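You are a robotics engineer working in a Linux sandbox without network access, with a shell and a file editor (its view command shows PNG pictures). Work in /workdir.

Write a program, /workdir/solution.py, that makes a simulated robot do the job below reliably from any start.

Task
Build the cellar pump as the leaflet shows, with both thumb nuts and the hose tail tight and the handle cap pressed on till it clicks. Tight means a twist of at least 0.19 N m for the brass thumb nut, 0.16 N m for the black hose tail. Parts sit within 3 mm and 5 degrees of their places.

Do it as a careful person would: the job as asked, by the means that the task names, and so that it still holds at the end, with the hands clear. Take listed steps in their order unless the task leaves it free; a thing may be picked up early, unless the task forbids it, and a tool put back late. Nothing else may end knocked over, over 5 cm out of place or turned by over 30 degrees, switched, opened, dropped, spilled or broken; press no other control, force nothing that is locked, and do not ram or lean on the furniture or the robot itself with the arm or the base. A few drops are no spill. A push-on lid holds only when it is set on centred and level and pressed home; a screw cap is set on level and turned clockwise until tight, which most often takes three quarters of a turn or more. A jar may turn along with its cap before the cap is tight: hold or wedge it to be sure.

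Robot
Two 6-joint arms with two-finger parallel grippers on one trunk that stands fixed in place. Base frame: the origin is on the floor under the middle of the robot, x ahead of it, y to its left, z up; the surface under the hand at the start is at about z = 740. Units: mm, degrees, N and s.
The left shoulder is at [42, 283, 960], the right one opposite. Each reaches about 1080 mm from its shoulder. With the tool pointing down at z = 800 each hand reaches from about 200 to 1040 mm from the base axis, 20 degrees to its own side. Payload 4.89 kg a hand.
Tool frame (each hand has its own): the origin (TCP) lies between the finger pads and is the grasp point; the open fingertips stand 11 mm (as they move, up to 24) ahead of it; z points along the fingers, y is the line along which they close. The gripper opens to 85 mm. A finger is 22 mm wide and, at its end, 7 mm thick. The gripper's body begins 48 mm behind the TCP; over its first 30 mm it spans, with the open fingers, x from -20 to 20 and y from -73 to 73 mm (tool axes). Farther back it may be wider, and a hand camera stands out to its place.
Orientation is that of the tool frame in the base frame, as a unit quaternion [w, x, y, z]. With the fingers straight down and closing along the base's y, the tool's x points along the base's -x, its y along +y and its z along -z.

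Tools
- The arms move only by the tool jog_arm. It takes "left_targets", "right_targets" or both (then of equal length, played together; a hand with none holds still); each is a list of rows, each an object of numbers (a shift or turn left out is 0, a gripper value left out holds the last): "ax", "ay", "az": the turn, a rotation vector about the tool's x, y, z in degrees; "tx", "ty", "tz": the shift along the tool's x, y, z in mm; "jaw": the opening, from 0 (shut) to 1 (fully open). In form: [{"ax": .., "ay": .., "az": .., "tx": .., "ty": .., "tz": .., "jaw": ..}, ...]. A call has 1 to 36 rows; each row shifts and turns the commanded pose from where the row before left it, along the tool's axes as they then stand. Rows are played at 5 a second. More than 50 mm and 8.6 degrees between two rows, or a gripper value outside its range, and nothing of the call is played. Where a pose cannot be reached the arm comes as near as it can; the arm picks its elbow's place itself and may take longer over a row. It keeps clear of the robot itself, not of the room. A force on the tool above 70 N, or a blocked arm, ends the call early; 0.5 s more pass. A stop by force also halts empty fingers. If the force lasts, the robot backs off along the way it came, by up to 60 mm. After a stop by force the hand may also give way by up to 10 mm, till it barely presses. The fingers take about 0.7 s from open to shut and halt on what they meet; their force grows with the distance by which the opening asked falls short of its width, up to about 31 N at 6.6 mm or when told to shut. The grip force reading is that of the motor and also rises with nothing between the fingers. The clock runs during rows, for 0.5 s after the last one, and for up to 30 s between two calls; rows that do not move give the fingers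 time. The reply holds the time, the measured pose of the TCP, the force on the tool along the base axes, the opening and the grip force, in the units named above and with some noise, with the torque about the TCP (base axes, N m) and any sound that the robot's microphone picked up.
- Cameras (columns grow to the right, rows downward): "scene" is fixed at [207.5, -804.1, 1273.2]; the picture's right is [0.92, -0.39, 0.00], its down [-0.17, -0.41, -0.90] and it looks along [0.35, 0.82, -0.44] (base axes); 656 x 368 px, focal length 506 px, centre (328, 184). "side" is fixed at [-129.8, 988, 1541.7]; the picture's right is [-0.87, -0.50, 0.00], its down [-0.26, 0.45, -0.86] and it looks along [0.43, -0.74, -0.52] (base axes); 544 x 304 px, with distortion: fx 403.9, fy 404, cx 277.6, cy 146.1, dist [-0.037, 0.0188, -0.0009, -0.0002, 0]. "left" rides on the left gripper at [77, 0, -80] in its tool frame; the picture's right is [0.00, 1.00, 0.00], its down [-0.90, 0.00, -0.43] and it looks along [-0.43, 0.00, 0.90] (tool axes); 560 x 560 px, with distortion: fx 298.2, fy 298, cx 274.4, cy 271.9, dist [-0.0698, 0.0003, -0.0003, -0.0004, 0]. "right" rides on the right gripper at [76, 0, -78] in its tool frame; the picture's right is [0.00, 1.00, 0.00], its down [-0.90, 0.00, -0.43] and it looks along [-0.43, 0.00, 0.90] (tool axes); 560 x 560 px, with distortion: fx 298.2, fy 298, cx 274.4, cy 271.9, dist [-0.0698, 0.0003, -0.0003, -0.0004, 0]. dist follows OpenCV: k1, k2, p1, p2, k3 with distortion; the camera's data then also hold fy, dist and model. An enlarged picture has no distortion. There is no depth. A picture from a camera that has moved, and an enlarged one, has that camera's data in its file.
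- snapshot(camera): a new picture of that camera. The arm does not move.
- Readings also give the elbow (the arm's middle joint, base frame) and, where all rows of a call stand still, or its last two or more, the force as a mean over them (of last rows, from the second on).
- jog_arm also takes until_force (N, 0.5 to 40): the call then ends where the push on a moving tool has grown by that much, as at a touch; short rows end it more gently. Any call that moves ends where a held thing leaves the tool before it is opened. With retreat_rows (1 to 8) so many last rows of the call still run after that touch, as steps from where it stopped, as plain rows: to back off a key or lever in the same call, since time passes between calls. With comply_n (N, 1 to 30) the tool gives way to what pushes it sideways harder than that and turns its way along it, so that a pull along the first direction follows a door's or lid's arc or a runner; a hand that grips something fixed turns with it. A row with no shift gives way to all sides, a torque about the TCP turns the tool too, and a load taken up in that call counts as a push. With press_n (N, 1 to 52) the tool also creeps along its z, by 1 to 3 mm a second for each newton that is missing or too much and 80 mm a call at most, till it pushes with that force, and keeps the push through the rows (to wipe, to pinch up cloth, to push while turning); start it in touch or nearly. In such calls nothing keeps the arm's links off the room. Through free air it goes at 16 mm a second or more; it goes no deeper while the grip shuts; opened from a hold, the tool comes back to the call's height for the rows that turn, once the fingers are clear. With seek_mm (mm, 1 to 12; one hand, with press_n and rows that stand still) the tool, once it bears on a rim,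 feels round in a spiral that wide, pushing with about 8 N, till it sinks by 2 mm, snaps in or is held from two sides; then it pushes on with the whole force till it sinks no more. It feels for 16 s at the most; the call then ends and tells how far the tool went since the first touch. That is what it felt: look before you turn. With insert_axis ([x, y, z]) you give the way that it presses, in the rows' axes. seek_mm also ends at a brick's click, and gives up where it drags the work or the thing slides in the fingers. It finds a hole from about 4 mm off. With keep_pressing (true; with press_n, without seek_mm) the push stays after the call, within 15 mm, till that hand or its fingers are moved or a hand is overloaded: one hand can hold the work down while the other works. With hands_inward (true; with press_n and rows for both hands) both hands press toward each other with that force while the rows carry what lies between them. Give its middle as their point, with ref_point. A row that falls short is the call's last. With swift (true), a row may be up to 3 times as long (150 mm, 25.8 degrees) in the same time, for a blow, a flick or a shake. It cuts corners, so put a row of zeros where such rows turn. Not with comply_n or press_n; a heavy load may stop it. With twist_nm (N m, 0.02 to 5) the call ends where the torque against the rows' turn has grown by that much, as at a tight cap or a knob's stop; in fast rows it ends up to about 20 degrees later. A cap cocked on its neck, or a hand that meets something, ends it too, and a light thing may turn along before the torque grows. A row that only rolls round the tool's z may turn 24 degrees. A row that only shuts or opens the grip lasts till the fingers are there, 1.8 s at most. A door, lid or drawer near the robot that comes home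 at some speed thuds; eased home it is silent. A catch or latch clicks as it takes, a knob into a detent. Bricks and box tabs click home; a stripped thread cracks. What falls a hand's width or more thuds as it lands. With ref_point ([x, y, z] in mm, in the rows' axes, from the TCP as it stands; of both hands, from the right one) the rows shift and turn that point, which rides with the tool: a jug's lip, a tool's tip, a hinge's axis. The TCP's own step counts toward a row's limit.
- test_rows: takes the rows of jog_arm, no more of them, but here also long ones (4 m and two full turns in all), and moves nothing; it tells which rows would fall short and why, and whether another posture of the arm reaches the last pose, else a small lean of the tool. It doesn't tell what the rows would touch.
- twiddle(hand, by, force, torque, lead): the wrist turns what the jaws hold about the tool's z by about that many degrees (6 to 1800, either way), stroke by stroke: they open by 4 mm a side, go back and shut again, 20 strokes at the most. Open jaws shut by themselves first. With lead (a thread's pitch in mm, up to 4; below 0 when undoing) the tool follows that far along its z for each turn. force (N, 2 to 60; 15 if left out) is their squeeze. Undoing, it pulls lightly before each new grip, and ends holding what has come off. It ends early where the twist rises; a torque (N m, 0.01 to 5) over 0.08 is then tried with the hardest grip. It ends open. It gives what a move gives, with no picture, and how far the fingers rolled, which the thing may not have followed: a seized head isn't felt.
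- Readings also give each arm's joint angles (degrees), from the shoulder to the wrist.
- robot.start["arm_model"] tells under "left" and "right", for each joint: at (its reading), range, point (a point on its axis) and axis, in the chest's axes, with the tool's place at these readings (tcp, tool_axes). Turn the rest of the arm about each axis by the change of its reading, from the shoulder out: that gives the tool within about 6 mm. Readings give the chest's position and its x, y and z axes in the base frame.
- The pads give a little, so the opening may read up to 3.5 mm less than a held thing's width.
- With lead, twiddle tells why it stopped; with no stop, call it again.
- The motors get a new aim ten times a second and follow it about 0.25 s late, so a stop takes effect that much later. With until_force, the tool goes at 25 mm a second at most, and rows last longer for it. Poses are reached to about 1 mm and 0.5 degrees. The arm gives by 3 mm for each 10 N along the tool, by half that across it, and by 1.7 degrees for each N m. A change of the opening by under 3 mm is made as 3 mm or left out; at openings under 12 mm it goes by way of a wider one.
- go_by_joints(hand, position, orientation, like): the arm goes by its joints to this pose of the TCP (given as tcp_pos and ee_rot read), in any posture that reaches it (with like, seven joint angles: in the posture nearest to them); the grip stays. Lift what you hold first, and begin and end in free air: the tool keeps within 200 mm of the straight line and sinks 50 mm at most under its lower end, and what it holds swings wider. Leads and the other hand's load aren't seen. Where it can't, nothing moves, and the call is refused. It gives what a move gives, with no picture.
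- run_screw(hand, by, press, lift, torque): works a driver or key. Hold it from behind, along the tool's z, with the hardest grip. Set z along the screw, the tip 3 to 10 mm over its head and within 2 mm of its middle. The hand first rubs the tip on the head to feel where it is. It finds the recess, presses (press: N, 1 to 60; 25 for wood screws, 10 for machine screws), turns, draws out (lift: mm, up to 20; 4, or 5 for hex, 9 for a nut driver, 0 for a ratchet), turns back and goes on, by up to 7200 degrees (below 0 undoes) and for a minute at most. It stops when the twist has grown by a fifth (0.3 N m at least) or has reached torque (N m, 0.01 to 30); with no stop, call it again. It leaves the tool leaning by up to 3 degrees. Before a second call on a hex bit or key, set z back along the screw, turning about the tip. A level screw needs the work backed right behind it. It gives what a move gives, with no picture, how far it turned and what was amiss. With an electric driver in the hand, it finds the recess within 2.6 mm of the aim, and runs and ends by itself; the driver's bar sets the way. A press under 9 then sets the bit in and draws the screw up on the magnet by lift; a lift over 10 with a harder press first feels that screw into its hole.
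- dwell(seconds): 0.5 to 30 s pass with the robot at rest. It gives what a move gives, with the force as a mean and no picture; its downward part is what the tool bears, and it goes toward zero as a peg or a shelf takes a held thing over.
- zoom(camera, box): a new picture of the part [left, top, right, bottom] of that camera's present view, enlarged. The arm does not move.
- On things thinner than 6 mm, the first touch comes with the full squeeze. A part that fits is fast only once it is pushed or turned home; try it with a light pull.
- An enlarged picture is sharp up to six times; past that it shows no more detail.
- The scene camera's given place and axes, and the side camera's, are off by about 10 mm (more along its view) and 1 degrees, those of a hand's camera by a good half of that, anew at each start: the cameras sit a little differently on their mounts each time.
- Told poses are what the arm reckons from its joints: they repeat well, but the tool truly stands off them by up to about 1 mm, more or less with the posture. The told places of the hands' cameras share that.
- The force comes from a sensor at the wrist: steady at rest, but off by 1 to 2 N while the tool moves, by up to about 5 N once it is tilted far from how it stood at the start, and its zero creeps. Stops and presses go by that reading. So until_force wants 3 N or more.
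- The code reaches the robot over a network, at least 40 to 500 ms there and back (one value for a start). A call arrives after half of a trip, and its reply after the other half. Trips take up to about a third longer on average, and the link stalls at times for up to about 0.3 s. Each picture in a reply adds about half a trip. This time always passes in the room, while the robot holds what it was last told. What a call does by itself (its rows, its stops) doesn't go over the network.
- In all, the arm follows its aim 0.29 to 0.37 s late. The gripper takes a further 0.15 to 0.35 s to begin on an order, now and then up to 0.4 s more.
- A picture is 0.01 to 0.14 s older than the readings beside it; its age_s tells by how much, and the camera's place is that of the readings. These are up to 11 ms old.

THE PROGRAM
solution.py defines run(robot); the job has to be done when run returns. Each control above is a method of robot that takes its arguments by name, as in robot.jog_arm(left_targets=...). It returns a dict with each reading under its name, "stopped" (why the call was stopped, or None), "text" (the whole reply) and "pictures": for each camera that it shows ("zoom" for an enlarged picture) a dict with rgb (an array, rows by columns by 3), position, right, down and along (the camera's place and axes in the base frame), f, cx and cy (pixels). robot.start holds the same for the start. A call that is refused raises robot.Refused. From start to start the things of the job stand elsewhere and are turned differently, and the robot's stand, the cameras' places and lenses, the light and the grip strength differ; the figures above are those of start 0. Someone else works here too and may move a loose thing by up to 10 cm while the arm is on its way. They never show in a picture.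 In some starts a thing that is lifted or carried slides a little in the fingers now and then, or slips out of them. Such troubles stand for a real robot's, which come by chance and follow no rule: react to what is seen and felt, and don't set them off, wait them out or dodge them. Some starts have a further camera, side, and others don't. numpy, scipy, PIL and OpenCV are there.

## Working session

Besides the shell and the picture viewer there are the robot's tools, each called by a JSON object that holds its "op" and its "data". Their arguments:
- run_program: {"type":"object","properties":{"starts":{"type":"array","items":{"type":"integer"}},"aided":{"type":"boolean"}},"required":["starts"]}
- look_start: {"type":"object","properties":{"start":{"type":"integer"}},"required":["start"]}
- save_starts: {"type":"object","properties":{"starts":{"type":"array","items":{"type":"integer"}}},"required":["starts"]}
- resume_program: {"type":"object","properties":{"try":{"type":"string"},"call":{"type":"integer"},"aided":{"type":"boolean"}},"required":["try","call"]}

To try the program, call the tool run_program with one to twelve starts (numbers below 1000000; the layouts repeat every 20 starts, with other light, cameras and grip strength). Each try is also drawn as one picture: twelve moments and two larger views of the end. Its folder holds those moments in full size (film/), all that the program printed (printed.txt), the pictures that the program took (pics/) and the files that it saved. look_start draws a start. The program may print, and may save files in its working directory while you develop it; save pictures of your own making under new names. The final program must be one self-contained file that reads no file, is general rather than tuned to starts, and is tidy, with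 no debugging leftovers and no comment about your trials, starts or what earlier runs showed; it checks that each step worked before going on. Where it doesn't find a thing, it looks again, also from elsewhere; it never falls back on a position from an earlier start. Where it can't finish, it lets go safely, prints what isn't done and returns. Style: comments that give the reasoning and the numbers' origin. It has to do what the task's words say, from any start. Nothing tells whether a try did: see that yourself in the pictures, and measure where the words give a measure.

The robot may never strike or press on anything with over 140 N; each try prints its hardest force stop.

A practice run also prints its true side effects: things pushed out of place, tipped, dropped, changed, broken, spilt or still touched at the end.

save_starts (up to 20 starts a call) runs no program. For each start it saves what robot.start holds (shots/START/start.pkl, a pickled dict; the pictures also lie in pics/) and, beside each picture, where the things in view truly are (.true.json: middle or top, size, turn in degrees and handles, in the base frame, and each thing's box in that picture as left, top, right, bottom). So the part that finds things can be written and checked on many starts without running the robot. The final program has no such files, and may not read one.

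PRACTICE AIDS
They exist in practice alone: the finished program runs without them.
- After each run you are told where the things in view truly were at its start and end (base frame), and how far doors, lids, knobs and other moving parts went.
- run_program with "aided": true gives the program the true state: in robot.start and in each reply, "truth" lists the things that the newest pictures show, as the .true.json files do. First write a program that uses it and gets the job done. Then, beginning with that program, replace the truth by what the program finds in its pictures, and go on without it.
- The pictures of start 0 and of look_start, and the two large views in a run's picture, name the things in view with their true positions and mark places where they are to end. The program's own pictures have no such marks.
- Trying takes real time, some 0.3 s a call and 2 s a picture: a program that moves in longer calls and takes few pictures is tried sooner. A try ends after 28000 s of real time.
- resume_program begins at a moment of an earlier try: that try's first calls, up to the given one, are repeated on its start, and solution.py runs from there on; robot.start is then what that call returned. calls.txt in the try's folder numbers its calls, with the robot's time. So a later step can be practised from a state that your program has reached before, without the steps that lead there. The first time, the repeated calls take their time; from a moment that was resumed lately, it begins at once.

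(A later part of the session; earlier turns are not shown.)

```bash
cd /workdir/dev; cat p2_parts.py p4_hand.py; cat y_seal.py
```

```text
# ------------------------------------------------------------------ the kit
# Sizes were measured on enlarged pictures of the parts. A part's frame has its origin in the
# middle of its underside and z up its axis. On the built pump x runs along the two studs and
# -y points along the foot's arrow, where the leaflet has the outlet and the motor's label.

STUD, OUTLET = 66.0, 68.0  # the studs' and the outlet's distance from the pump's axis
BOARD = 12.0  # the work board's thickness
ON_BUSH = 57.6  # the TCP's height over the foot's underside when the shut fingertips touch its bush
ARROW = np.array([0.0, -35.0, 9.7])  # the yellow arrow on the foot
TABLE = 740.0  # about the height of the bench top, as the task gives it


class Part:
    def __init__(self, name, solids, colour, area, period=None, share=0.8):
        """area: the square mm that it covers from above, and share: how much of it has its colour.
        period: the turn (degrees) after which it looks the same; None if it is round."""
        self.name, self.solids, self.colour, self.period = name, solids, colour, period
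        self.area, self.share = area, share
        self.skin = skin(solids, 4.0)
        self.few = self.skin[::len(self.skin) // 60 + 1]
        self.height = float(self.skin[:, 2].max())
        self.middle = np.array([0.0, 0.0, self.height / 2])
        self.radius = float(norm(self.skin - self.middle, axis=1).max())

    def flipped(self, T):
        return T @ about(self.middle, turn(y=180))

    def alike(self, T, like):
        """Of the poses in which it looks as at T, the nearest to another."""
        if self in REVERSIBLE and T[:3, 2] @ like[:3, 2] < 0:
            T = self.flipped(T)
        spin = heading((inv(T) @ swing(like[:3, 2], T[:3, 2]) @ like)[:3, 0])
        return T @ turn(z=spin - wrap(spin, self.period) if self.period else spin)

    def apart(self, a, b):
        """The mm and the degrees between two of its poses."""
        return norm(place(a, self.middle) - place(b, self.middle)), norm(rotvec(inv(b) @ self.alike(a, b)))


FOOT = Part('pump foot', [
    Prism([(82.7, -21.2), (82.7, 21.2), (30.5, 49.3), (-30.5, 49.3),
           (-82.7, 21.2), (-82.7, -21.2), (-30.5, -49.3), (30.5, -49.3)], 0, 9.1),
    Lathe([(24.3, 9.7), (24.3, 11.8), (22.4, 13.8)]),
    Lathe([(7, 13.8), (7, 33.8)], [(3.1, 13.8), (3.1, 32.3), (4.55, 33.8)]),
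    *[tube(9, 0, 9.7, 29.4, x) for x in (-STUD, STUD)],
    *[Lathe([(3, 29.4), (3, 77), (2.2, 78)], at=shift(x)) for x in (-STUD, STUD)]], 'black', 12000, 180)
STRAINER = Part('strainer ring', [
    Lathe([(29, 0), (29, 19.8)], [(26.1, 0), (24.9, 1.2), (24.9, 18.6), (26.1, 19.8)])], 'steel', 700, share=0.5)
CASING = Part('casing', [
    Lathe([(35.9, 0), (35.9, 24)], [(10.9, 0), (10.9, 2.9), (26.9, 2.9), (26.9, 22.6), (27.9, 24)]),
    Lathe([(15, 0), (15, 44)], [(6.55, 0), (6.55, 42), (8.6, 44)], shift(y=-OUTLET)),
    box(-11.8, 11.8, -58, -34, 1, 20, (1, 3)),
    *[tube(12, 3.55, 0, 23.8, x) for x in (-STUD, STUD)],
    *[box(35 * s, 58 * s, -8.9, 8.9, 0, 23.8, (0, 2)) for s in (-1, 1)]], 'yellow', 6000, 360)
SHAFT = Part('shaft', [Lathe([(2.2, 0), (3, 0.8), (3, 65.2), (2.2, 66)])], 'white', 100, share=0.4)
IMPELLER = Part('impeller', [
    Lathe([(23.4, 0), (23.4, 2.4), (9.9, 2.4), (9.9, 16), (9.9, 43)], [(3.35, 0), (3.35, 43)])],
    'red', 1700, share=0.45)
SEAL = Part('sealing ring', [
    Lathe([(24.8, 0), (24.8, 5), (29.5, 5), (29.5, 8)], [(21.9, 0), (21.9, 8)])], 'blue', 1200)
MOTOR = Part('motor', [
    Lathe([(33.9, 0), (33.9, 5.9), (27.9, 5.9), (27.9, 79), (27.1, 80), (24.9, 80), (24.9, 86.4), (23.3, 88)]),
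    *[tube(12, 3.7, 0, 5.9, x) for x in (-STUD, STUD)],
    *[box(33 * s, 58 * s, -8.8, 8.8, 0, 5.9, (0, 2)) for s in (-1, 1)]], 'black', 5000, 180, 0.6)
NUT = Part('thumb nut', [
    Lathe([(8, 0), (8, 5), (12.8, 5), (12.8, 16)], [(3.3, 0), (3.3, 16)])], 'brass', 480)
POPPET = Part('valve poppet', [
    Lathe([(4.75, 0), (5.95, 1.2), (5.95, 12), (10.5, 12), (10.5, 14.9), (9.9, 15.5),
           (5, 15.5), (5, 27.8), (3.8, 29)])], 'green', 340)
TAIL = Part('hose tail', [
    Lathe([(19.6, 0), (19.6, 21), (15, 21), (9.35, 31), (9.35, 34), (10.95, 34), (9.35, 42),
           (10.95, 42), (9.35, 50), (10.95, 50), (9.35, 59)],
          [(17, 0), (15.5, 2), (15.5, 18), (6.9, 26), (6.9, 59)], dull=(25, 55))], 'black', 1500)
CAP = Part('handle cap', [
    Lathe([(29, 0), (29, 11), (24, 16)]), rod((-12.8, 0, 38.2), (12.8, 0, 38.2), 4),
    *[rod((19 * s, 0, 16), (19 * s, 0, 32.3), 4) for s in (-1, 1)],
    *[rod((19 * s, 0, 32.3), (12.8 * s, 0, 38.2), 4) for s in (-1, 1)]], 'yellow', 2600, 180)

REVERSIBLE = (STRAINER, SHAFT)  # the same either way up

# Where a part that lies is taken across its axis: the height of the fingers' middle on it, its width
# there, and how far their tips pass its axis. The first leave its upper end free for the other hand.
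CROSS_GRIPS = {TAIL: [(10, 38.5, 10), (19, 38.5, 10)],
               POPPET: [(-2, 11.8, 6), (-4.5, 11.8, 6), (6, 21, 6), (13.4, 21, 6)],
               SHAFT: [(16, 6, 2.5), (33, 6, 2.5)], IMPELLER: [(1, 46.8, 10)], STRAINER: [(-4, 58, 10), (10, 58, 10)],
               NUT: [(-7, 16, 7), (10, 25.6, 7)], MOTOR: [(26, 55.8, 10)], CAP: [(0, 58, 10)]}

# What is glued to the work board, in the frame of the foot that stands in its nest: the board,
# the nest's four strips, the shaft's block, the low block beside it and the seal's two rails.
SHAFT_HOME = shift(150, -65)
SHAFT_BLOCK = box(134, 166, -81, -49, 0, 26)
FIXTURES = [box(-350, 350, -120, 200, -BOARD, 0),
            *[box(-20, 20, 50 * s, 59 * s, 0, 7) for s in (-1, 1)],
            *[box(82 * s, 91 * s, -20, 20, 0, 7) for s in (-1, 1)],
            SHAFT_BLOCK, box(197, 227, -80, -50, 0, 10),
            *[box(-150 + 13 * s, -150 + 22 * s, 99, 167, 0, 9) for s in (-1, 1)]]


def ground(points, blocks):
    """The height of the bench, or of the highest of these blocks, under each point."""
    return np.max([np.where(block.distance(points * [1, 1, 0] + UP * block.high) < 0.01, block.high, -BOARD)
                   for block in blocks], axis=0)


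# The bench top, and the room that is left to the leaflet's stand and the wall behind the board.
BENCH = [box(-1200, 1200, -600, 700, -100, -BOARD),
         Prism([(212, -BOARD), (700, -BOARD), (700, 270), (418, 270)], -270, 270,
               turn(z=90) @ turn(x=90)),
         box(-1200, 1200, 420, 700, -BOARD, 400)]
LEAFLET = box(-270, 270, 200, 700, -BOARD, 400)  # its drawings are easily taken for parts


def tip_depth(gap):
    """How far the fingertips stand ahead of the TCP: they swing on links 57 mm long."""
    return float(np.sqrt(57.15 ** 2 - (gap / 2 - 5.2) ** 2) - 32.5)


@lru_cache(maxsize=None)
def fingers(gap):
    """The palm and the fingers in the tool frame, at an opening of so many whole mm."""
    tip, half = tip_depth(gap), gap / 2
    knuckle = (61 + 14 * (gap / 85) ** 0.7, -65 - 0.3 * gap)
    links = [(half + 1, tip - 38), (5, -80), (knuckle[0], knuckle[1] - 7), (knuckle[0], knuckle[1] + 6),
             (half + 32, tip - 45), (half + 13, tip - 38)]
    solids = [box(-19, 19, -24, 24, -105, -49)]
    for s in (-1, 1):
        solids += [box(-11, 11, s * half, s * (half + 7), tip - 38, tip),
                   box(-8, 8, s * (half + 7), s * (half + 13), tip - 38, tip - 6),
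                   Prism(links, -17, 17, turn(z=90 * s) @ turn(x=90))]
    return solids


# The gripper's base, the camera with its bracket, and the box on the side opposite.
WRIST = [tube(38, 0, -160, -103), box(62, 99, -15, 15, -120, -84), box(38, 62, -6, 6, -130, -104),
         box(-54, -29, -22, 22, -123, -85)]


@lru_cache(maxsize=None)
def gripper_skin(gap):
    return skin(fingers(gap) + WRIST, 5.0)
# ------------------------------------------------------------------ one arm with its gripper and camera

DOWN = turn(y=180)  # fingers straight down, the camera on the side of the robot
ROW_KEYS = ('tx', 'ty', 'tz', 'ax', 'ay', 'az')
STILL = {'tx': 0.0}
GIVE = np.array([0.15, 0.15, 0.3])  # mm that the tool gives for each newton, along its axes
# Joint limits that keep clear of the stretched and the folded elbow, of the wrist's flip and of
# the hand meeting its own forearm.
SOFT_LIMITS = np.array([(-160, 160), (-85, 105), (-1, 1), (10, 155), (0, 200), (20, 160), (-168, 168)])


class Trouble(Exception):
    """Something did not go as planned; the step is taken up again from a new look."""


def opening(gap):
    return {'jaw': float(np.clip(gap / 85, 0, 1))}


def posture(T):
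    """A tool pose as place, lean from straight down (two numbers) and turn about its own axis."""
    lean = swing(-UP, T[:3, 2])
    return np.r_[T[:3, 3], rotvec(lean)[:2], heading((inv(lean) @ T @ DOWN)[:3, 0])]


def tool_at(x, y, z, lean_x=0.0, lean_y=0.0, yaw=0.0):
    return shift(x, y, z) @ turn(lean_x, lean_y) @ turn(z=yaw) @ DOWN


class Hand:
    def __init__(self, robot, side):
        self.robot, self.side = robot, side
        self.sign = 1 if side == 'left' else -1
        self.strength = 0.0  # the hardest grip that it has shown, in N
        self.read(robot.start)
        model = robot.start['arm_model'][side]
        self.zero, self.pivots, self.axes = (np.array(model[k], float) for k in ('at', 'point', 'axis'))
        self.pivots += robot.start['chest position']
        self.zero_tool = self.aim = self.tool
        ranges = np.array(model['range'], float)
        self.limits = np.maximum(SOFT_LIMITS[:, 0], ranges[:, 0]), np.minimum(SOFT_LIMITS[:, 1], ranges[:, 1])
        self.lens = robot.start['pictures'][side]
        self.mount = inv(self.tool) @ View(self.lens).told
        self.correction = np.eye(4)  # from the camera's told pose to its true one
        self.clicked = False  # whether a click was heard while this hand moved

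    def read(self, reply):
        w, *xyz = reply[f'{self.side}_ee_rot']
        self.tool = shift(*reply[f'{self.side}_tcp_pos'])
        self.tool[:3, :3] = Rotation.from_quat([*xyz, w]).as_matrix()
        self.joints = np.array(reply[f'{self.side}_joint angles'], float)
        self.force = np.array(reply[f'{self.side}_ft_force'], float)
        self.torque = np.array(reply[f'{self.side}_ft_torque'], float)
        self.gap = float(reply[f'{self.side}_finger_gap'])
        self.squeeze = float(reply[f'{self.side}_gripper_force'])
        self.strength = max(self.strength, self.squeeze)
        return reply

    # ---- kinematics

    def chain(self, joints):
        """The tool's pose, and a point on each joint's axis and its direction."""
        T, pivots, axes = np.eye(4), [], []
        for pivot, axis, change in zip(self.pivots, self.axes, joints - self.zero):
            pivots.append(place(T, pivot))
            axes.append(T[:3, :3] @ axis)
            step = turn(*axis * change)
            step[:3, 3] = pivot - step[:3, :3] @ pivot
            T = T @ step
        return T @ self.zero_tool, np.array(pivots), np.array(axes)

    def bones(self, joints):
        """Points along the middle of the forearm, the wrist and the gripper."""
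        T, pivots, _ = self.chain(joints)
        corners = [*pivots[3:], T[:3, 3]]
        return np.vstack([np.linspace(a, b, 8) for a, b in zip(corners, corners[1:])])

    def solve(self, goal, joints):
        """The joint angles for a pose near to that of the given ones; None if there are none."""
        for _ in range(12):
            T, pivots, axes = self.chain(joints)
            spin = cv2.Rodrigues(goal[:3, :3] @ T[:3, :3].T)[0].ravel()
            error = np.r_[goal[:3, 3] - T[:3, 3], 200 * spin]
            if norm(error) < 2:
                return joints
            J = np.c_[np.cross(axes, T[:3, 3] - pivots), 200 * axes].T
            change = np.degrees(J.T @ np.linalg.solve(J @ J.T + 25 * np.eye(6), error))
            joints = joints + change * min(1.0, 25 / np.abs(change).max())
        return None

    def line(self, start, joints, goal):
        """A straight way from start to goal, as (first posture, last posture, last joints), turning
        whichever way round the wrist allows; None if the arm cannot follow it."""
        a, b = posture(start), posture(goal)
        short = wrap(b[5] - a[5])
        slack = np.minimum(self.limits[0], joints - 1), np.maximum(self.limits[1], joints + 1)
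        for yaw in (short, short - np.copysign(360, short)):
            b[5], q = a[5] + yaw, joints
            count = 1 + int(max(norm((b - a)[:3]) / 90, norm((b - a)[3:5]) / 15, abs(yaw) / 45))
            for u in np.arange(1, count + 1) / count:
                q = self.solve(tool_at(*a + (b - a) * u), q)
                if q is None or (q < slack[0]).any() or (q > slack[1]).any():
                    break
            else:
                return a, b.copy(), q
        return None

    def reach(self, goal):
        """The joint angles at a pose, coming from where the arm stood at first; None if out of reach."""
        way = self.line(self.zero_tool, self.zero, goal)
        return None if way is None else way[2]

    def eased(self, goal):
        """The pose, or if that is too far out, the same with the tool leaning back as little as will do."""
        axis = unit(np.cross(goal[:3, 3] - self.pivots[0], UP))
        poses = (about(goal[:3, 3], turn(*axis * lean)) @ goal for lean in (0, 8, 16, 24))
        return next((T for T in poses if self.reach(T) is not None), goal)

    # ---- moving

    def jog(self, rows, **options):
        reply = self.robot.jog_arm(**{f'{self.side}_targets': rows}, **options)
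        self.follow(rows, reply)
        return reply

    def follow(self, rows, reply):
        """Keeps track of the commanded pose, on which the next rows build. The arm comes to rest
        up to 0.5 mm off it, so one reading tells it only roughly."""
        self.read(reply)
        self.clicked |= any(sound in str(reply.get('heard')) for sound in ('snap', 'click'))
        start = self.aim
        for row in rows:
            step = [row.get(key, 0.0) for key in ROW_KEYS]
            self.aim = self.aim @ shift(*step[:3]) @ turn(*step[3:])
        relaxed = self.tool @ shift(*-GIVE * (self.force @ self.tool[:3, :3]) * (norm(self.force) > 3))
        off = inv(self.aim) @ relaxed
        lost = reply['stopped'] or norm(off[:3, 3]) > 2 or norm(rotvec(off)) > 1
        far = norm(self.aim[:3, 3] - start[:3, 3]) > 100
        self.aim = relaxed if lost else (self.aim @ shift(*off[:3, 3] * (0.8 if far else 0.3))
                                         @ turn(*rotvec(off) * 0.3))

    def rows_through(self, poses, start=None):
        steps = [inv(a) @ b for a, b in zip([self.aim if start is None else start, *poses], poses)]
        return [dict(zip(ROW_KEYS, map(float, np.r_[step[:3, 3], rotvec(step)]))) for step in steps]

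    def glide(self, stops, speed=1.0):
        """A pose for each row of a way through free air: straight from stop to stop, easing in and
        out, at up to 80 mm and 18 degrees a row."""
        poses, at, joints = [], self.aim, self.joints
        for stop in stops:
            way = self.line(at, joints, stop)
            if way is None:
                raise Trouble(f'the {self.side} arm cannot reach a pose')
            a, b, joints = way
            length = max(norm((b - a)[:3]) / 80, (norm((b - a)[3:5]) + abs(b[5] - a[5])) / 18) / speed
            pace, at = np.array([0.25]), stop
            while pace.sum() < length:
                row = np.arange(len(pace) + 1)
                pace = np.minimum(1, 0.25 + 0.35 * np.minimum(row, row[::-1]))
            poses += [tool_at(*a + (b - a) * u) for u in np.cumsum(pace) / pace.sum()]
        return poses

    def go(self, *stops, speed=1.0, gap=None):
        """Moves through the stops; the fingers take this opening on the way."""
        play({self: self.glide(stops, speed)}, gap)

    def settle(self, goal, within=0.6):
        """Goes to the goal, and again till the readings have it close enough across the tool."""
        for _ in range(4):
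            off = inv(goal) @ self.tool
            if norm(off[:3, 3] * [1, 1, 0.4]) < within and norm(rotvec(off)) < 0.5:
                break
            self.go(goal)

    def feel(self, force, *legs):
        """Moves along legs, each a goal and the mm to a row, till the push has grown by `force`.
        Tells whether it has. A stop takes 0.35 s, in which 1.5 mm a row add 9 N."""
        poses, start = [], self.aim
        for goal, step in legs:
            rest = inv(start) @ goal
            count = 1 + int(max(norm(rest[:3, 3]) / step, norm(rotvec(rest)) / 4))
            poses += [start @ shift(*rest[:3, 3] * u) @ turn(*rotvec(rest) * u)
                      for u in np.arange(1, count + 1) / count]
            start = goal
        return any(self.jog(self.rows_through(poses[first:first + 35]) + [STILL], until_force=force)['stopped']
                   for first in range(0, len(poses), 35))

    def jaws(self, gap, *stops):
        """Opens or shuts the fingers, and when they are there goes through the stops."""
        self.jog([opening(gap), *self.rows_through(self.glide(stops, 0.4)), STILL])

    def holds(self, width):
        """Whether there is a thing this wide between the fingers; the pads give by up to 3.5 mm."""
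        return abs(self.gap - width) < 3.8 and self.squeeze > 5

    # ---- looking

    def camera_over(self, point, away, lean_x=0.0, lean_y=0.0, yaw=0.0, inward=0.0):
        """The tool pose from which the camera sees the point `away` mm off: straight along the
        tool, or by `inward` degrees toward the fingers."""
        sight = place(turn(y=-inward), UP * away)
        return tool_at(*point, lean_x, lean_y, yaw) @ shift(*-self.mount[:3, 3] - sight)

    def eye(self, tool=None):
        return ((self.tool if tool is None else tool) @ self.mount @ self.correction)[:3, 3]

    def look(self, points, border=8.0):
        """An enlarged picture of the room round these points."""
        p = place(inv(self.tool @ self.mount @ self.correction), np.atleast_2d(points))
        depth = np.maximum(p[:, 2:], 20)
        xy = np.clip(p[:, :2] / depth, -1.2, 1.2)
        bent = xy * (1 + self.lens['dist'][0] * (xy * xy).sum(1, keepdims=True))
        uv = [self.lens['cx'], self.lens['cy']] + self.lens['f'] * bent
        side = min(self.lens['rgb'].shape[:2])
        # Past six times an enlarged picture shows no more.
        half = np.clip(np.ptp(uv, axis=0).max() / 2 + border * self.lens['f'] / depth.mean(),
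                       side / 11, side / 2)
        middle = np.clip((uv.min(0) + uv.max(0)) / 2, half, side - half)
        return self.picture([int(round(c)) for c in (*middle - half, *middle + half)])

    def picture(self, frame):
        return View(self.robot.zoom(camera=self.side, box=frame)['pictures']['zoom'], self.correction)


def play(ways, gap=None):
    """Plays the poses of one hand or of both together, 35 rows to a call."""
    longest = max(map(len, ways.values()))
    for first in range(0, longest, 35):
        count = min(35, longest - first) + 1
        rows = {hand: (hand.rows_through(poses[first:first + 35]) + [STILL] * count)[:count]
                for hand, poses in ways.items()}
        for hand in ways if gap else ():
            rows[hand][count // 3] = {**rows[hand][count // 3], **opening(gap)}
        robot = next(iter(ways)).robot
        reply = robot.jog_arm(swift=True, **{f'{hand.side}_targets': rows[hand] for hand in ways})
        for hand in ways:
            hand.follow(rows[hand], reply)
        if reply['stopped']:
            raise Trouble(f"an arm was stopped: {reply['stopped']}")
# DEV: up to the seal; it is then taken off again and let fall, twice
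NAMES={'sealing ring':'blue sealing ring','impeller':'red impeller'}
def things(r):
    t=r.get('truth',[]); return t['things'] if isinstance(t,dict) else t
def show(robot,name,tag=''):
    for t in things(robot.last):
        if t['name']==NAMES.get(name,name): log('   TRUTH',tag,name,{k:v for k,v in t.items() if k not in('box','size','name')}); return t
class Job(Job):
    def check(s,piece,hands):
        ok=super().check(piece,hands)
        if piece.part is SEAL: log('CHECK',ok,'gap',hands[0].gap); show(s.robot,'sealing ring'); show(s.robot,'impeller')
        return ok
    def build(s):
        s.find_foot()
        for hand in s.hands: s.calibrate(hand)
        for piece in s.steps[:5]:
            s.step(piece); checkpoint(s,s.steps.index(piece))
        seal=s.steps[4]; rng=np.random.default_rng(int(abs(s.foot[0,3])*1000))
        for k in range(3):
            seal.fitted=seal.done=False; seal.misses=[]
            hand,grip,width,gap=s.choose_grip(seal)
            s.travel(hand,s.approach(seal,hand,grip),gap)
            if not s.succeeds('take-off',s.close_on,hand,seal,seal.rest,grip,width,hand.look(seal.points(),25)): s.recover(seal,False); s.step(seal); continue
            hand.go(shift(z=60)@hand.aim,speed=.4); show(s.robot,'impeller','lifted')
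            goal=tool_at(*place(s.foot,(-hand.sign*rng.uniform(110,200),rng.uniform(-40,100),0))[:2],hand.tool[2,3]+rng.uniform(0,30),yaw=posture(hand.tool)[5])
            poses=hand.glide([goal],0.6); j=max(1,len(poses)-int(rng.integers(3,6)))
            rows=hand.rows_through(poses); rows[j]={**rows[j],**opening(16)}
            hand.jog(rows+[STILL]*2,swift=True); log('DROP row',j,'of',len(poses)); hand.jaws(29); show(s.robot,'sealing ring','dropped')
            s.recover(seal,False); checkpoint(s,10+k)
            s.step(seal); print('cycle',k,'done')
ATTEMPTS=4
```

```bash
cd /workdir/dev; cat p5_bench.py
```

```text
# ------------------------------------------------------------------ the leaflet's steps

# A model in the right place has half of its edges or more borne out, one in a wrong place a quarter.
SURE, LIKELY, FAINT = 0.5, 0.33, 0.2


class Piece:
    """One step of the leaflet: a part, where it belongs, how it is held for that, and where it is."""

    def __init__(self, part, seat, entry, tip, width, bears=0.0, guide=None, spins=range(0, 360, 15),
                 twist=None, pitch=None, wrench=None):
        self.part, self.name = part, part.name
        self.seat = shift(*seat)  # its place in the foot's frame
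        self.entry = entry  # how far above that it first meets the pump
        self.bears = bears  # and how far above that it stops sliding on
        self.tip, self.width = tip, width  # the fingertips' height on it, and their opening as they hold it
        self.guide = guide  # the piece that guides it, if that is not the foot
        self.spins = spins  # the ways round in which the fingers may take it
        self.twist, self.pitch = twist, pitch  # if it is screwed on: N m that make it tight, mm a turn
        self.wrench = wrench or (tip, width)  # where the fingers take it to turn it
        self.play = bears + 5 if twist else 0.0  # how far above its seat it may be let go
        self.rest = None  # its pose while no hand has it; None while that is not known
        self.mark = 0.0  # how well the pictures bore that out when it was found
        self.hand = self.grasp = None  # the hand that has it, and its pose in that tool's frame
        self.span = None  # the fingers' opening when they had shut on it
        self.carried = False  # whether a hand has had it
        self.last_seen = None  # where it was let go or went missing
        self.misses = []  # where a hand went for it in vain
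        self.fitted = self.done = False  # whether it is on the pump, and its step finished

    @property
    def pose(self):
        return self.hand.tool @ self.grasp if self.hand else self.rest

    def points(self):
        return place(self.pose, self.part.skin)

    def opened(self, width, tight=False):
        """The opening that clears it by 8 mm on each side of a grip this wide, or by 4 where room is
        tight. The seal is held from inside, and on the pump the impeller's hub is between the fingers."""
        if self.part is SEAL:
            return round(width - (6 if tight else 12))
        return round(min(85, width + (8 if tight else 16)))

    def slant(self):
        """The degrees by which it is held off the way it goes on, with the tool straight over it."""
        return angle(self.grasp[:3, 2], -UP)

    def release(self):
        self.last_seen = place(self.pose, self.part.middle)
        self.rest, self.hand = self.pose, None

    def lose(self):
        self.release()
        self.rest, self.fitted = None, False


def leaflet():
    """Steps 2 to 11; the foot of step 1 stands ready. Each seat is the top of what carries it.
    The first nut comes up twice: it is tightened after the second."""
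    strainer = Piece(STRAINER, (0, 0, 10), 25, 5, 58)
    casing = Piece(CASING, (0, 0, 30), 48, 5, 72, spins=(48, 132, 228, 312))
    shaft = Piece(SHAFT, (0, 0, 14), 20, 46, 6)
    impeller = Piece(IMPELLER, (0, 0, 34), 46, 24, 19.8, guide=shaft)
    # The soft seal would squash in a grip, and jump as it springs back. So it is held from inside, by
    # the thin last 6 mm of the fingers, opened 5 mm past where their corners touch it.
    seal = Piece(SEAL, (0, 0, 49), 31, 2.3, 29, guide=casing)
    motor = Piece(MOTOR, (0, 0, 57), 23, 54, 55.8)
    nuts = [Piece(NUT, (x, 0, 63), 15, 5, 25.6, 5.9, twist=0.19, pitch=1.0) for x in (-STUD, STUD)]
    poppet = Piece(POPPET, (0, -OUTLET, 62), 12, 17.5, 9.8, guide=casing)
    tail = Piece(TAIL, (0, -OUTLET, 60), 31, 36, 20.5, 7.5, casing, twist=0.16, pitch=2.5, wrench=(9, 39))
    cap = Piece(CAP, (0, 0, 137), 9, 18, 8, 1.0, motor, spins=(0, 180))
    return [strainer, casing, shaft, impeller, seal, motor, *nuts, nuts[0], poppet, tail, cap]


# ------------------------------------------------------------------ moving about the bench


class Bench:
    """Knows where everything is, and moves the hands clear of it."""

    def __init__(self, robot):
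        self.robot = robot
        self.hands = [Hand(robot, 'right'), Hand(robot, 'left')]
        self.steps = leaflet()
        self.pieces = list(dict.fromkeys(self.steps))
        self.foot = None

    def other(self, hand):
        return self.hands[hand is self.hands[0]]

    def held(self, hand):
        return next((piece for piece in self.pieces if piece.hand is hand), None)

    def clicked(self):
        return any(hand.clicked for hand in self.hands)

    def standing(self, skip=()):
        """The pieces that have been found and are in no hand."""
        return [piece for piece in self.pieces
                if piece.rest is not None and not piece.hand and piece not in skip]

    def loose(self):
        return [piece for piece in self.pieces if not piece.fitted and not piece.hand]

    def ceiling(self):
        """The height that is clear of the loose parts, wherever someone may have moved them."""
        return self.foot[2, 3] + 14 + max([SHAFT_BLOCK.high] + [piece.part.height for piece in self.loose()])

    def room(self, points, skip=(), most=30.0):
        """The least distance from these points to anything on the bench."""
        local = place(inv(self.foot), points)
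        least = min(most, distance(BENCH, local).min())
        low = local[:, 2] < 30 + most
        if low.any():
            least = min(least, distance(FIXTURES, local[low]).min())
        for part, T in [(FOOT, self.foot)] + [(piece.part, piece.rest) for piece in self.standing(skip)]:
            near = norm(points - place(T, part.middle), axis=1) < part.radius + least
            if near.any():
                least = min(least, distance(part.solids, place(inv(T), points[near])).min())
        return float(least)

    def way(self, hand, goal, gap=None):
        """The stops of the lowest way to the goal that crosses the bench above the ceiling and
        keeps 18 mm from everything, or as much as its ends do. None if there is none."""
        piece, start = self.held(hand), hand.tool
        points = gripper_skin(round(hand.gap))
        if piece:
            points = np.vstack([points, place(piece.grasp, piece.part.skin)])
        elif gap:
            points = np.vstack([points[::2], gripper_skin(round(gap))[::2]])
        ends = [(T[:3, 3], self.room(place(T, points))) for T in (start, goal)]
        ceiling = self.ceiling() - 3

        def free(T):
            at, swept = T[:3, 3], place(T, points)
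            if swept[:, 2].min() < ceiling and min(norm((at - end)[:2]) for end, _ in ends) > 15:
                return False
            return self.room(swept, most=19) >= min(18, *(room - 2 + 0.5 * norm((at - end)[:2]) for end, room in ends))

        low, top = sorted((start[2, 3], goal[2, 3]))
        for height in (low, *np.arange(low + 20, top, 30), *(top + np.arange(0, 240, 30))):
            stops = [hand.eased(shift(z=height - T[2, 3]) @ T) for T in (start, goal) if height > T[2, 3] + 1] + [goal]
            at, joints = start, hand.joints
            for stop in stops:
                line = hand.line(at, joints, stop)
                if line is None:
                    break
                a, b, joints = line
                count = 1 + int(norm((b - a)[:3]) / 15 + norm((b - a)[3:]) / 10)
                if not all(free(tool_at(*a + (b - a) * u)) for u in np.arange(1, count + 1) / count):
                    break
                at = stop
            else:
                return stops
        return None

    def move(self, hand, goal, gap=None):
        """Takes a hand to a pose, by way of its parking place if need be, opening it to `gap`."""
        stops = self.way(hand, goal, gap)
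        if stops is None and self.way(hand, self.parking(hand)):
            self.move(hand, self.parking(hand))
            stops = self.way(hand, goal, gap)
        if stops is None:
            raise Trouble(f'there is no free way for the {hand.side} hand')
        hand.go(*stops, speed=0.6 if self.held(hand) else 1.0, gap=gap)

    def parking(self, hand):
        return tool_at(500, 0.5 * self.foot[1, 3] + hand.sign * 500, self.foot[2, 3] + 280)

    def park(self, hand):
        if norm(hand.tool - self.parking(hand)) > 10:
            self.move(hand, self.parking(hand))

    def travel(self, hand, goal, gap=None):
        """Takes one hand to a pose, with the other out of its way."""
        self.park(self.other(hand))
        self.move(hand, goal, gap)

    # ---- measuring

    def screens(self, skip=()):
        """Everything but the foot that may hide a thing, as (solids, pose)."""
        return ([(piece.part.solids, piece.pose) for piece in self.pieces
                 if piece.pose is not None and piece not in skip]
                + [(fingers(round(hand.gap)), hand.tool) for hand in self.hands]
                + [(FIXTURES[1:], self.foot)])

    def others(self, piece):
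        """The foot, the shaft's block and all other pieces that stand on the bench, as solids."""
        return ([Placed(FOOT.solids + [SHAFT_BLOCK] * (piece.part is not SHAFT), self.foot)]
                + [Placed(other.part.solids, other.rest) for other in self.standing([piece])])

    def measure(self, piece, at, views, reach, trust):
        """Fits a piece near a pose. Gives how well the best view bears it out, and its pose."""
        screens = self.screens([piece]) + [(FOOT.solids, self.foot)]
        axes = piece.hand.tool[:3, :3] if trust is PINCHED else np.eye(3)
        T, support = fit(piece.part.solids, at, views, reach, trust, screens, axes)
        log('    measure', piece.name, (inv(self.foot) @ T)[:3, 3], rotvec(inv(self.foot) @ swing(UP, T[:3, 2]) @ self.foot)[:2], wrap(heading(T[:3, 0]) - heading(self.foot[:3, 0])), np.array(support))
        return max(support), piece.part.alike(T, at)

    def measure_held(self, piece, views, offset=np.eye(4)):
        """Finds how the piece sits in the fingers now: it may have slid or swung between the pads.
        `offset` takes this arm's poses to those of the views."""
        tool = offset @ piece.hand.tool
        before = tool @ piece.grasp
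        support, T = self.measure(piece, before, views, 2.0, PINCHED)
        if support < SURE or piece.part.apart(T, before)[0] > 2:
            pads = place(tool, UP * (tip_depth(piece.hand.gap) - 10))
            slides = [shift(z=-down) @ about(pads, turn(*tool[:3, 1] * tilt))
                      for down in (-4, 0, 4, 8, 13) for tilt in (0, -8, 8, -18, 18)]
            better, other = best_of(self.measure(piece, slide @ before, views, 2.5, PINCHED) for slide in slides)
            if better > support + 0.1:
                support, T = self.measure(piece, other, views, 1.5, PINCHED)
        log('  held', piece.name, support, (inv(before) @ T)[:3, 3], rotvec(inv(before) @ T))
        if support < LIKELY:
            raise Trouble(f'the {piece.name} is not seen in the fingers')
        piece.grasp = inv(tool) @ T

    def in_hand(self, piece):
        """Whether a piece is still in its hand. The fingers do not feel what they hold from inside."""
        if piece.part is SEAL:
            return self.measure(piece, piece.pose, [piece.hand.look(piece.points())], 2.0, PINCHED)[0] > LIKELY
        return piece.hand.holds(piece.span)

    def seated(self, piece, T, higher=0.0):
        """Whether a pose is on the seat, or up to so many mm over it. The task allows 3 mm and
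        5 degrees; half a mm and a degree of that are kept for the error of the pictures."""
        seat = self.foot @ piece.seat
        off, turned = piece.part.apart(T, shift(z=np.clip(T[2, 3] - seat[2, 3], 0, higher)) @ seat)
        return off < 2.5 and turned < 4

    def sits(self, piece, views, least):
        """The pose of a piece if the views show it on its seat, or on its thread, and bear that
        out well enough; else None. It is also sought higher up, where it may have stuck."""
        seat = piece.part.alike(self.foot @ piece.seat, piece.pose)
        fits = [self.measure(piece, shift(z=higher) @ seat, views, 2.0, GUIDED)
                for higher in np.arange(0, max(8, piece.play + 1), 3.5)]
        # Long straight edges fit at any height, so a pose off the seat has to fit clearly better.
        _, support, T = best_of((support + 0.1 * self.seated(piece, T, piece.play), support, T) for support, T in fits)
        log('  sits', piece.name, support, (inv(seat) @ T)[:3, 3], rotvec(inv(seat) @ T))
        return T if support > least and self.seated(piece, T, piece.play) else None

    def calibrate(self, hand):
        """Finds how the camera truly sits on the hand, from the foot seen in six postures."""
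        seen, middle = [], UP * 25
        for away, lean_x, lean_y, yaw in ((330, 0, 0, 0), (260, 0, -28, 0), (260, -28 * hand.sign, 0, 0),
                                          (230, 0, 0, -75), (230, 0, 0, 75), (230, 0, 0, 0)):
            goal = hand.camera_over(place(self.foot, middle), away, lean_x, lean_y, yaw)
            if hand.reach(goal) is None:
                continue
            self.travel(hand, goal)
            view = hand.look(place(self.foot, FOOT.skin), 20)
            own = [(fingers(round(hand.gap)), hand.tool)]
            _, T = Sketch(view, hand).slide(FOOT, self.foot, 20)
            T, _ = fit(FOOT.solids, T, [view], 5.0, (8.0, 2.0), own)
            T, (support,) = fit(FOOT.solids, T, [view], 1.5, (8.0, 2.0), own)
            log('calibrate', hand.side, T[:3, 3], rotvec(T), support)
            if support > LIKELY:
                seen.append((view.told, inv(view.camera) @ T))
        if len(seen) < 4:
            raise Trouble('the foot was not seen well enough')

        def unpack(x):
            return shift(*x[:3]) @ turn(*x[3:6]), shift(*x[6:9]) @ self.foot @ turn(*x[9:])

        def misfit(x, felt):
            # The arm's own errors are about 0.3 mm and 0.1 degrees, the mount's 5 mm and 0.5.
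            correction, foot = unpack(x)
            poses = [told @ correction @ relative for told, relative in seen]
            return np.concatenate([np.r_[(place(T, middle) - place(foot, middle)) / 0.3,
                                         rotvec(T @ inv(foot)) / 0.1] for T in poses]
                                  + [x[:3] / 5, x[3:6] / 0.5, (foot[2, 3] - np.array(felt)) / 0.05])

        def solve(*felt):
            best = least_squares(misfit, np.zeros(12), loss='soft_l1', f_scale=2.0, args=(felt,))
            hand.correction, foot = unpack(best.x)
            self.foot = shift(*foot[:3, 3]) @ turn(z=heading(foot[:3, 0]))
            log('  correction', best.x[:6], 'foot', foot[:3, 3], rotvec(foot), 'cost', best.cost)

        # The pictures leave the height open by 2 mm; a light touch on the foot's bush settles it.
        solve()
        touch = tool_at(*place(self.foot, UP * ON_BUSH), yaw=heading(self.foot[:3, 0]))
        self.move(hand, shift(z=70) @ touch)
        hand.jaws(0, shift(z=10) @ touch)
        if not hand.feel(4, (shift(z=-7) @ touch, 0.8)):
            raise Trouble('the foot was not felt where it was seen')
        log('  touch', hand.tool[:3, 3], hand.force)
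        solve(hand.tool[2, 3] - ON_BUSH)
        hand.go(shift(z=90) @ touch)

    def pump(self, skip=()):
        """The pump as built so far, in the foot's frame."""
        return FOOT.solids + [Placed(piece.part.solids, inv(self.foot) @ piece.rest)
                              for piece in self.standing(skip) if piece.fitted]

    def watch(self, hand, points):
        """Brings the other hand to where its camera sees these points from the side, as near to
        square to this hand's view as the pump and the fingers allow. Gives the hands that see."""
        helper, middle = self.other(hand), points.mean(0)
        own, bones = heading(hand.eye() - middle), hand.bones(hand.joints)
        solids = [Placed(self.pump(), self.foot), Placed(fingers(round(hand.gap)), hand.tool)]
        choices = []
        for side in helper.sign * np.arange(50, 151, 20):
            lean = 30 * unit(np.cross(UP, turn(z=side)[:3, 0]))
            goal = helper.camera_over(middle, 330, *lean[:2], side - 180, 30)
            joints = helper.reach(goal)
            if joints is not None and norm(helper.bones(joints)[:, None] - bones, axis=2).min() > 150:
                shown = 1 - hidden(solids, points, helper.eye(goal)).mean()
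                choices.append((shown * (0.3 + abs(np.sin(np.radians(side - own)))), goal))
        for _, goal in best_first(choices):
            stops = self.way(helper, goal, 85)
            if stops:
                helper.go(*stops, gap=85)
                return [hand, helper]
        return [hand]

    def survey(self, hands, piece):
        """Pictures of the pump and of a piece at it. An arm's reckoning is off by up to a millimetre,
        so each camera is then shifted till it has the pump where it is known to stand. Gives the
        views and the shift of the first."""
        corners = place(self.foot, [(x, y, z) for x in (-80, 80) for y in (-45, 45) for z in (0, 40)])
        screens = self.screens([other for other in self.pieces if other.fitted and other is not piece])
        views, shifts = [], []
        for hand in hands:
            view = hand.look(np.vstack([piece.points(), corners]), 3)
            # The nest lets the foot turn by two degrees.
            T, (support,) = fit(self.pump([piece]), self.foot, [view], 2.5, (1.5, (0.05, 0.05, 1.5)), screens)
            log('    survey', hand.side, (inv(self.foot) @ T)[:3, 3], rotvec(inv(self.foot) @ T), support)
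            shifts.append(self.foot @ inv(T) if support > LIKELY else np.eye(4))
            view.camera = shifts[-1] @ view.camera
            views.append(view)
        return views, shifts[0]

    def check(self, piece, hands):
        """Whether a piece that no hand holds is seen on its seat; if in doubt, it looks from the side too."""
        for _ in range(2):
            T = self.sits(piece, self.survey(hands, piece)[0], LIKELY)
            if T is not None:
                piece.rest, piece.fitted = T, True
                return True
            if len(hands) < 2:
                hands = self.watch(hands[0], place(piece.rest, piece.part.few))
        return False
```

```bash
cd /workdir/dev; for f in p2_parts.py p5_bench.py p8_job.py; do diff old/v10/$f $f; done
```

```text
60,63c60
<     Lathe([(25.2, 0), (26.5, 4.9), (29.5, 4.9), (29.5, 8)], [(21.9, 0), (21.9, 8)])], 'blue', 1200)
< # The soft seal squashes in a grip, and then jumps as it springs back. So it is held from inside, by the
< # thin last 6 mm of both fingers. At this opening they are clear of it, and of the impeller's hub between them.
< SEAL_CLEAR = 23
---
>     Lathe([(24.8, 0), (24.8, 5), (29.5, 5), (29.5, 8)], [(21.9, 0), (21.9, 8)])], 'blue', 1200)
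38,40c38,47
<     def opened(self, width, spare=8):
<         """The opening that clears it by so many mm on each side, for a grip this wide."""
<         return SEAL_CLEAR if self.part is SEAL else round(min(85, width + 2 * spare))
---
>     def opened(self, width, tight=False):
>         """The opening that clears it by 8 mm on each side of a grip this wide, or by 4 where room is
>         tight. The seal is held from inside, and on the pump the impeller's hub is between the fingers."""
>         if self.part is SEAL:
>             return round(width - (6 if tight else 12))
>         return round(min(85, width + (8 if tight else 16)))
> 
>     def slant(self):
>         """The degrees by which it is held off the way it goes on, with the tool straight over it."""
>         return angle(self.grasp[:3, 2], -UP)
57a65,66
>     # The soft seal would squash in a grip, and jump as it springs back. So it is held from inside, by
>     # the thin last 6 mm of the fingers, opened 5 mm past where their corners touch it.
2a3,6
> # Held more than the first of these many degrees off its axis, a piece is set down and taken anew;
> # more than the second, it is passed to the other hand.
> ASLANT, ACROSS = 20, 50
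> 
14a19,30
>     def grips_within(self, piece, leans):
>         """The ways to take the seal from whichever face is up. A leaning tool has only a corner of
>         each pad in the bore, which is then wider for them; the camera is on the high side."""
>         face = np.eye(4) if piece.pose[2, 2] > 0 else SEAL.flipped(np.eye(4))
>         grips = []
>         for spin, lean, higher in product(np.arange(0, 360, 7.5), leans, (0, 1.2)):
>             corner, share = np.copysign(11, lean), abs(lean) / 45
>             width = piece.width + 4.5 * share
>             grips.append((-3 * higher, face @ tool_at(0, 0, piece.tip + higher, yaw=spin) @ shift(x=(share - 1) * corner)
>                           @ turn(y=lean) @ shift(x=corner, z=-tip_depth(width)), width))
>         return grips
> 
49c65
<         points = gripper_skin(piece.opened(piece.width, 4))
---
>         points = gripper_skin(piece.opened(piece.width, tight=True))
65,66c81,83
<     def roomy(self, piece, grips):
<         """Those of the grips for which there is room, for either hand, the best first."""
---
>     def roomy(self, piece, grips, tight):
>         """Those of the grips for which there is room, the best first: (merit, hand, grip, width, the
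>         opening on the way there)."""
70c87
<             goal = piece.pose @ grip
---
>             goal, gap = piece.pose @ grip, piece.opened(width, tight)
77c94
<                 room = self.room(place(goal @ shift(z=-back), gripper_skin(piece.opened(width))), [piece], room)
---
>                 room = self.room(place(goal @ shift(z=-back), gripper_skin(gap)), [piece], room)
82c99
<                                     hand, grip, width))
---
>                                     hand, grip, width, gap))
91,95c108,116
<     def choose_grip(self, piece):
<         """The best hand, grip and width to take a piece with; None if there are none."""
<         if angle(piece.pose[:3, 2], UP) < 50:
<             for leans in ((0,), (-12, 12)):  # a leaning tool reaches 50 mm farther
<                 for merit, hand, grip, width in self.roomy(piece, self.grips_along(piece, leans)):
---
>     def choose_grip(self, piece, tight=False):
>         """The best hand, grip, width and opening to take a piece with; None if there are none."""
>         if piece.part is SEAL or angle(piece.pose[:3, 2], UP) < 50:
>             stages = [(0,), (-12, 12)]  # a leaning tool reaches 50 mm farther
>             if piece.part is SEAL:  # taken aslant by its underside, it can be handed over
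>                 stages = [*stages, (28,), (43,)][::1 if piece.pose[2, 2] > 0 else -1]
>             for leans in stages:
>                 grips = (self.grips_within if piece.part is SEAL else self.grips_along)(piece, leans)
>                 for merit, hand, grip, *openings in self.roomy(piece, grips, tight):
98,106c119,130
<                         log('  grip', hand.side, posture(piece.pose @ grip), 'merit', merit)
<                         return hand, grip, width
<             return None
<         # One that lies should leave the other hand room; if it does not, it is still taken to a freer place.
<         usable = (choice for choice in self.roomy(piece, self.grips_across(piece)) if self.usable(piece, *choice[1:3]))
<         choices = [(merit + best_of([(-20,), *self.grips_beside(piece, grip, width)])[0], hand, grip, width)
<                    for merit, hand, grip, width in islice(usable, 20)]
<         log('  grip across', [(round(c[0], 1), c[1].side, posture(piece.pose @ c[2]), c[3]) for c in best_first(choices)[:1]], 'of', len(choices))
<         return best_of(choices)[1:] if choices else None
---
>                         log('  grip', hand.side, posture(piece.pose @ grip), 'merit', merit, leans, openings)
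>                         return hand, grip, *openings
>         else:
>             # One that lies should leave the other hand room; if it does not, it is still taken to a freer place.
>             usable = (choice for choice in self.roomy(piece, self.grips_across(piece), tight)
>                       if self.usable(piece, *choice[1:3]))
>             choices = [(merit + best_of([(-20,), *self.grips_beside(piece, grip, width)])[0], hand, grip, width, gap)
>                        for merit, hand, grip, width, gap in islice(usable, 20)]
>             log('  grip across', [(round(c[0], 1), c[1].side, posture(piece.pose @ c[2]), c[3:]) for c in best_first(choices)[:1]], 'of', len(choices))
>             if choices:
>                 return best_of(choices)[1:]
>         return None if tight else self.choose_grip(piece, tight=True)
116a141,144
>     def measure_near(self, piece, at, view):
>         """Fits a piece to a close view, in which a wide search may settle on the rim next to the right one."""
>         return best_of(self.measure(piece, at, [view], reach, FREE) for reach in (1.5, 3.0))
> 
126c154
<         support, seen = self.measure(piece, at, [near], 3.0, FREE)
---
>         support, seen = self.measure_near(piece, at, near)
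171,172c199,200
<                 hand, grip, width = choice
<                 self.travel(hand, self.approach(piece, hand, grip), piece.opened(width))
---
>                 hand, grip, width, gap = choice
>                 self.travel(hand, self.approach(piece, hand, grip), gap)
191c219
<         """Passes a piece that is held across to the other hand, which takes it along its axis.
---
>         """Passes a piece that is held across or from below to the other hand, which takes it from above.
194c222
<         half = angle(-UP, piece.grasp[:3, 2]) / 2
---
>         half = piece.slant() / 2
211c239
<         support, at = self.measure(piece, piece.pose, [view], 3.0, FREE)
---
>         support, at = self.measure_near(piece, piece.pose, view)
215c243
<         giver.jaws(giver.gap + 20)
---
>         giver.jaws(piece.opened(giver.gap + 4))
219,222d246
<     def along(self, piece):
<         """Whether a piece is held along its axis, and not across."""
<         return angle(piece.grasp[:3, 2], -UP) < 45
< 
226c250
<         upright = swing(piece.pose[:3, 2], UP) if self.along(piece) else swing(hand.tool[:3, 2], -UP)
---
>         upright = swing(piece.pose[:3, 2], UP) if piece.slant() < ACROSS else swing(hand.tool[:3, 2], -UP)
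230,231c254,257
<         goals = [shift(*spot + UP * (12 - place(tool, points)[:, 2].min())) @ tool for spot in spots]
<         goal = max(goals, key=lambda T: self.room(place(T, points[::3]) * [1, 1, 0] + UP * (self.foot[2, 3] + 25)))
---
>         goals = [shift(*spot + UP * (12 - place(tool, points)[:, 2].min())) @ turn(z=spin) @ tool
>                  for spin, spot in product((0, -90, 90), spots)]
>         goals.sort(key=lambda T: -self.room(place(T, points[::3]) * [1, 1, 0] + UP * (self.foot[2, 3] + 25)))
>         goal = next((T for T in goals if hand.reach(T) is not None), goals[0])
255c281
<             if angle(piece.grasp[:3, 2], -UP) > 20:
---
>             if piece.slant() > ASLANT:
329c355
<             if not self.along(piece):
---
>             if piece.slant() > ACROSS:
338c364
<         hand.jaws(piece.opened(piece.width, 5), shift(z=piece.part.height - piece.tip + 25) @ hand.aim)
---
>         hand.jaws(piece.opened(piece.width, tight=True), shift(z=piece.part.height - piece.tip + 25) @ hand.aim)
419a446,448
>             if piece.hand and ASLANT < piece.slant() < ACROSS:
>                 self.put_down(piece)
>                 self.pick(piece)
428c457
<         fingers or is guided by the pump. One that is held across, or with `anew` any, is set down."""
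---
>         fingers or is guided by the pump. One that is held aslant, or with `anew` any, is set down."""
435c464
<                 hand.jaws(piece.opened(max(hand.gap, piece.wrench[1]), 4))
---
>                 hand.jaws(piece.opened(max(hand.gap, piece.wrench[1]), tight=True))
437c466
<         if piece.hand and (anew or not self.along(piece)):
---
>         if piece.hand and (anew or piece.slant() > ASLANT):
```

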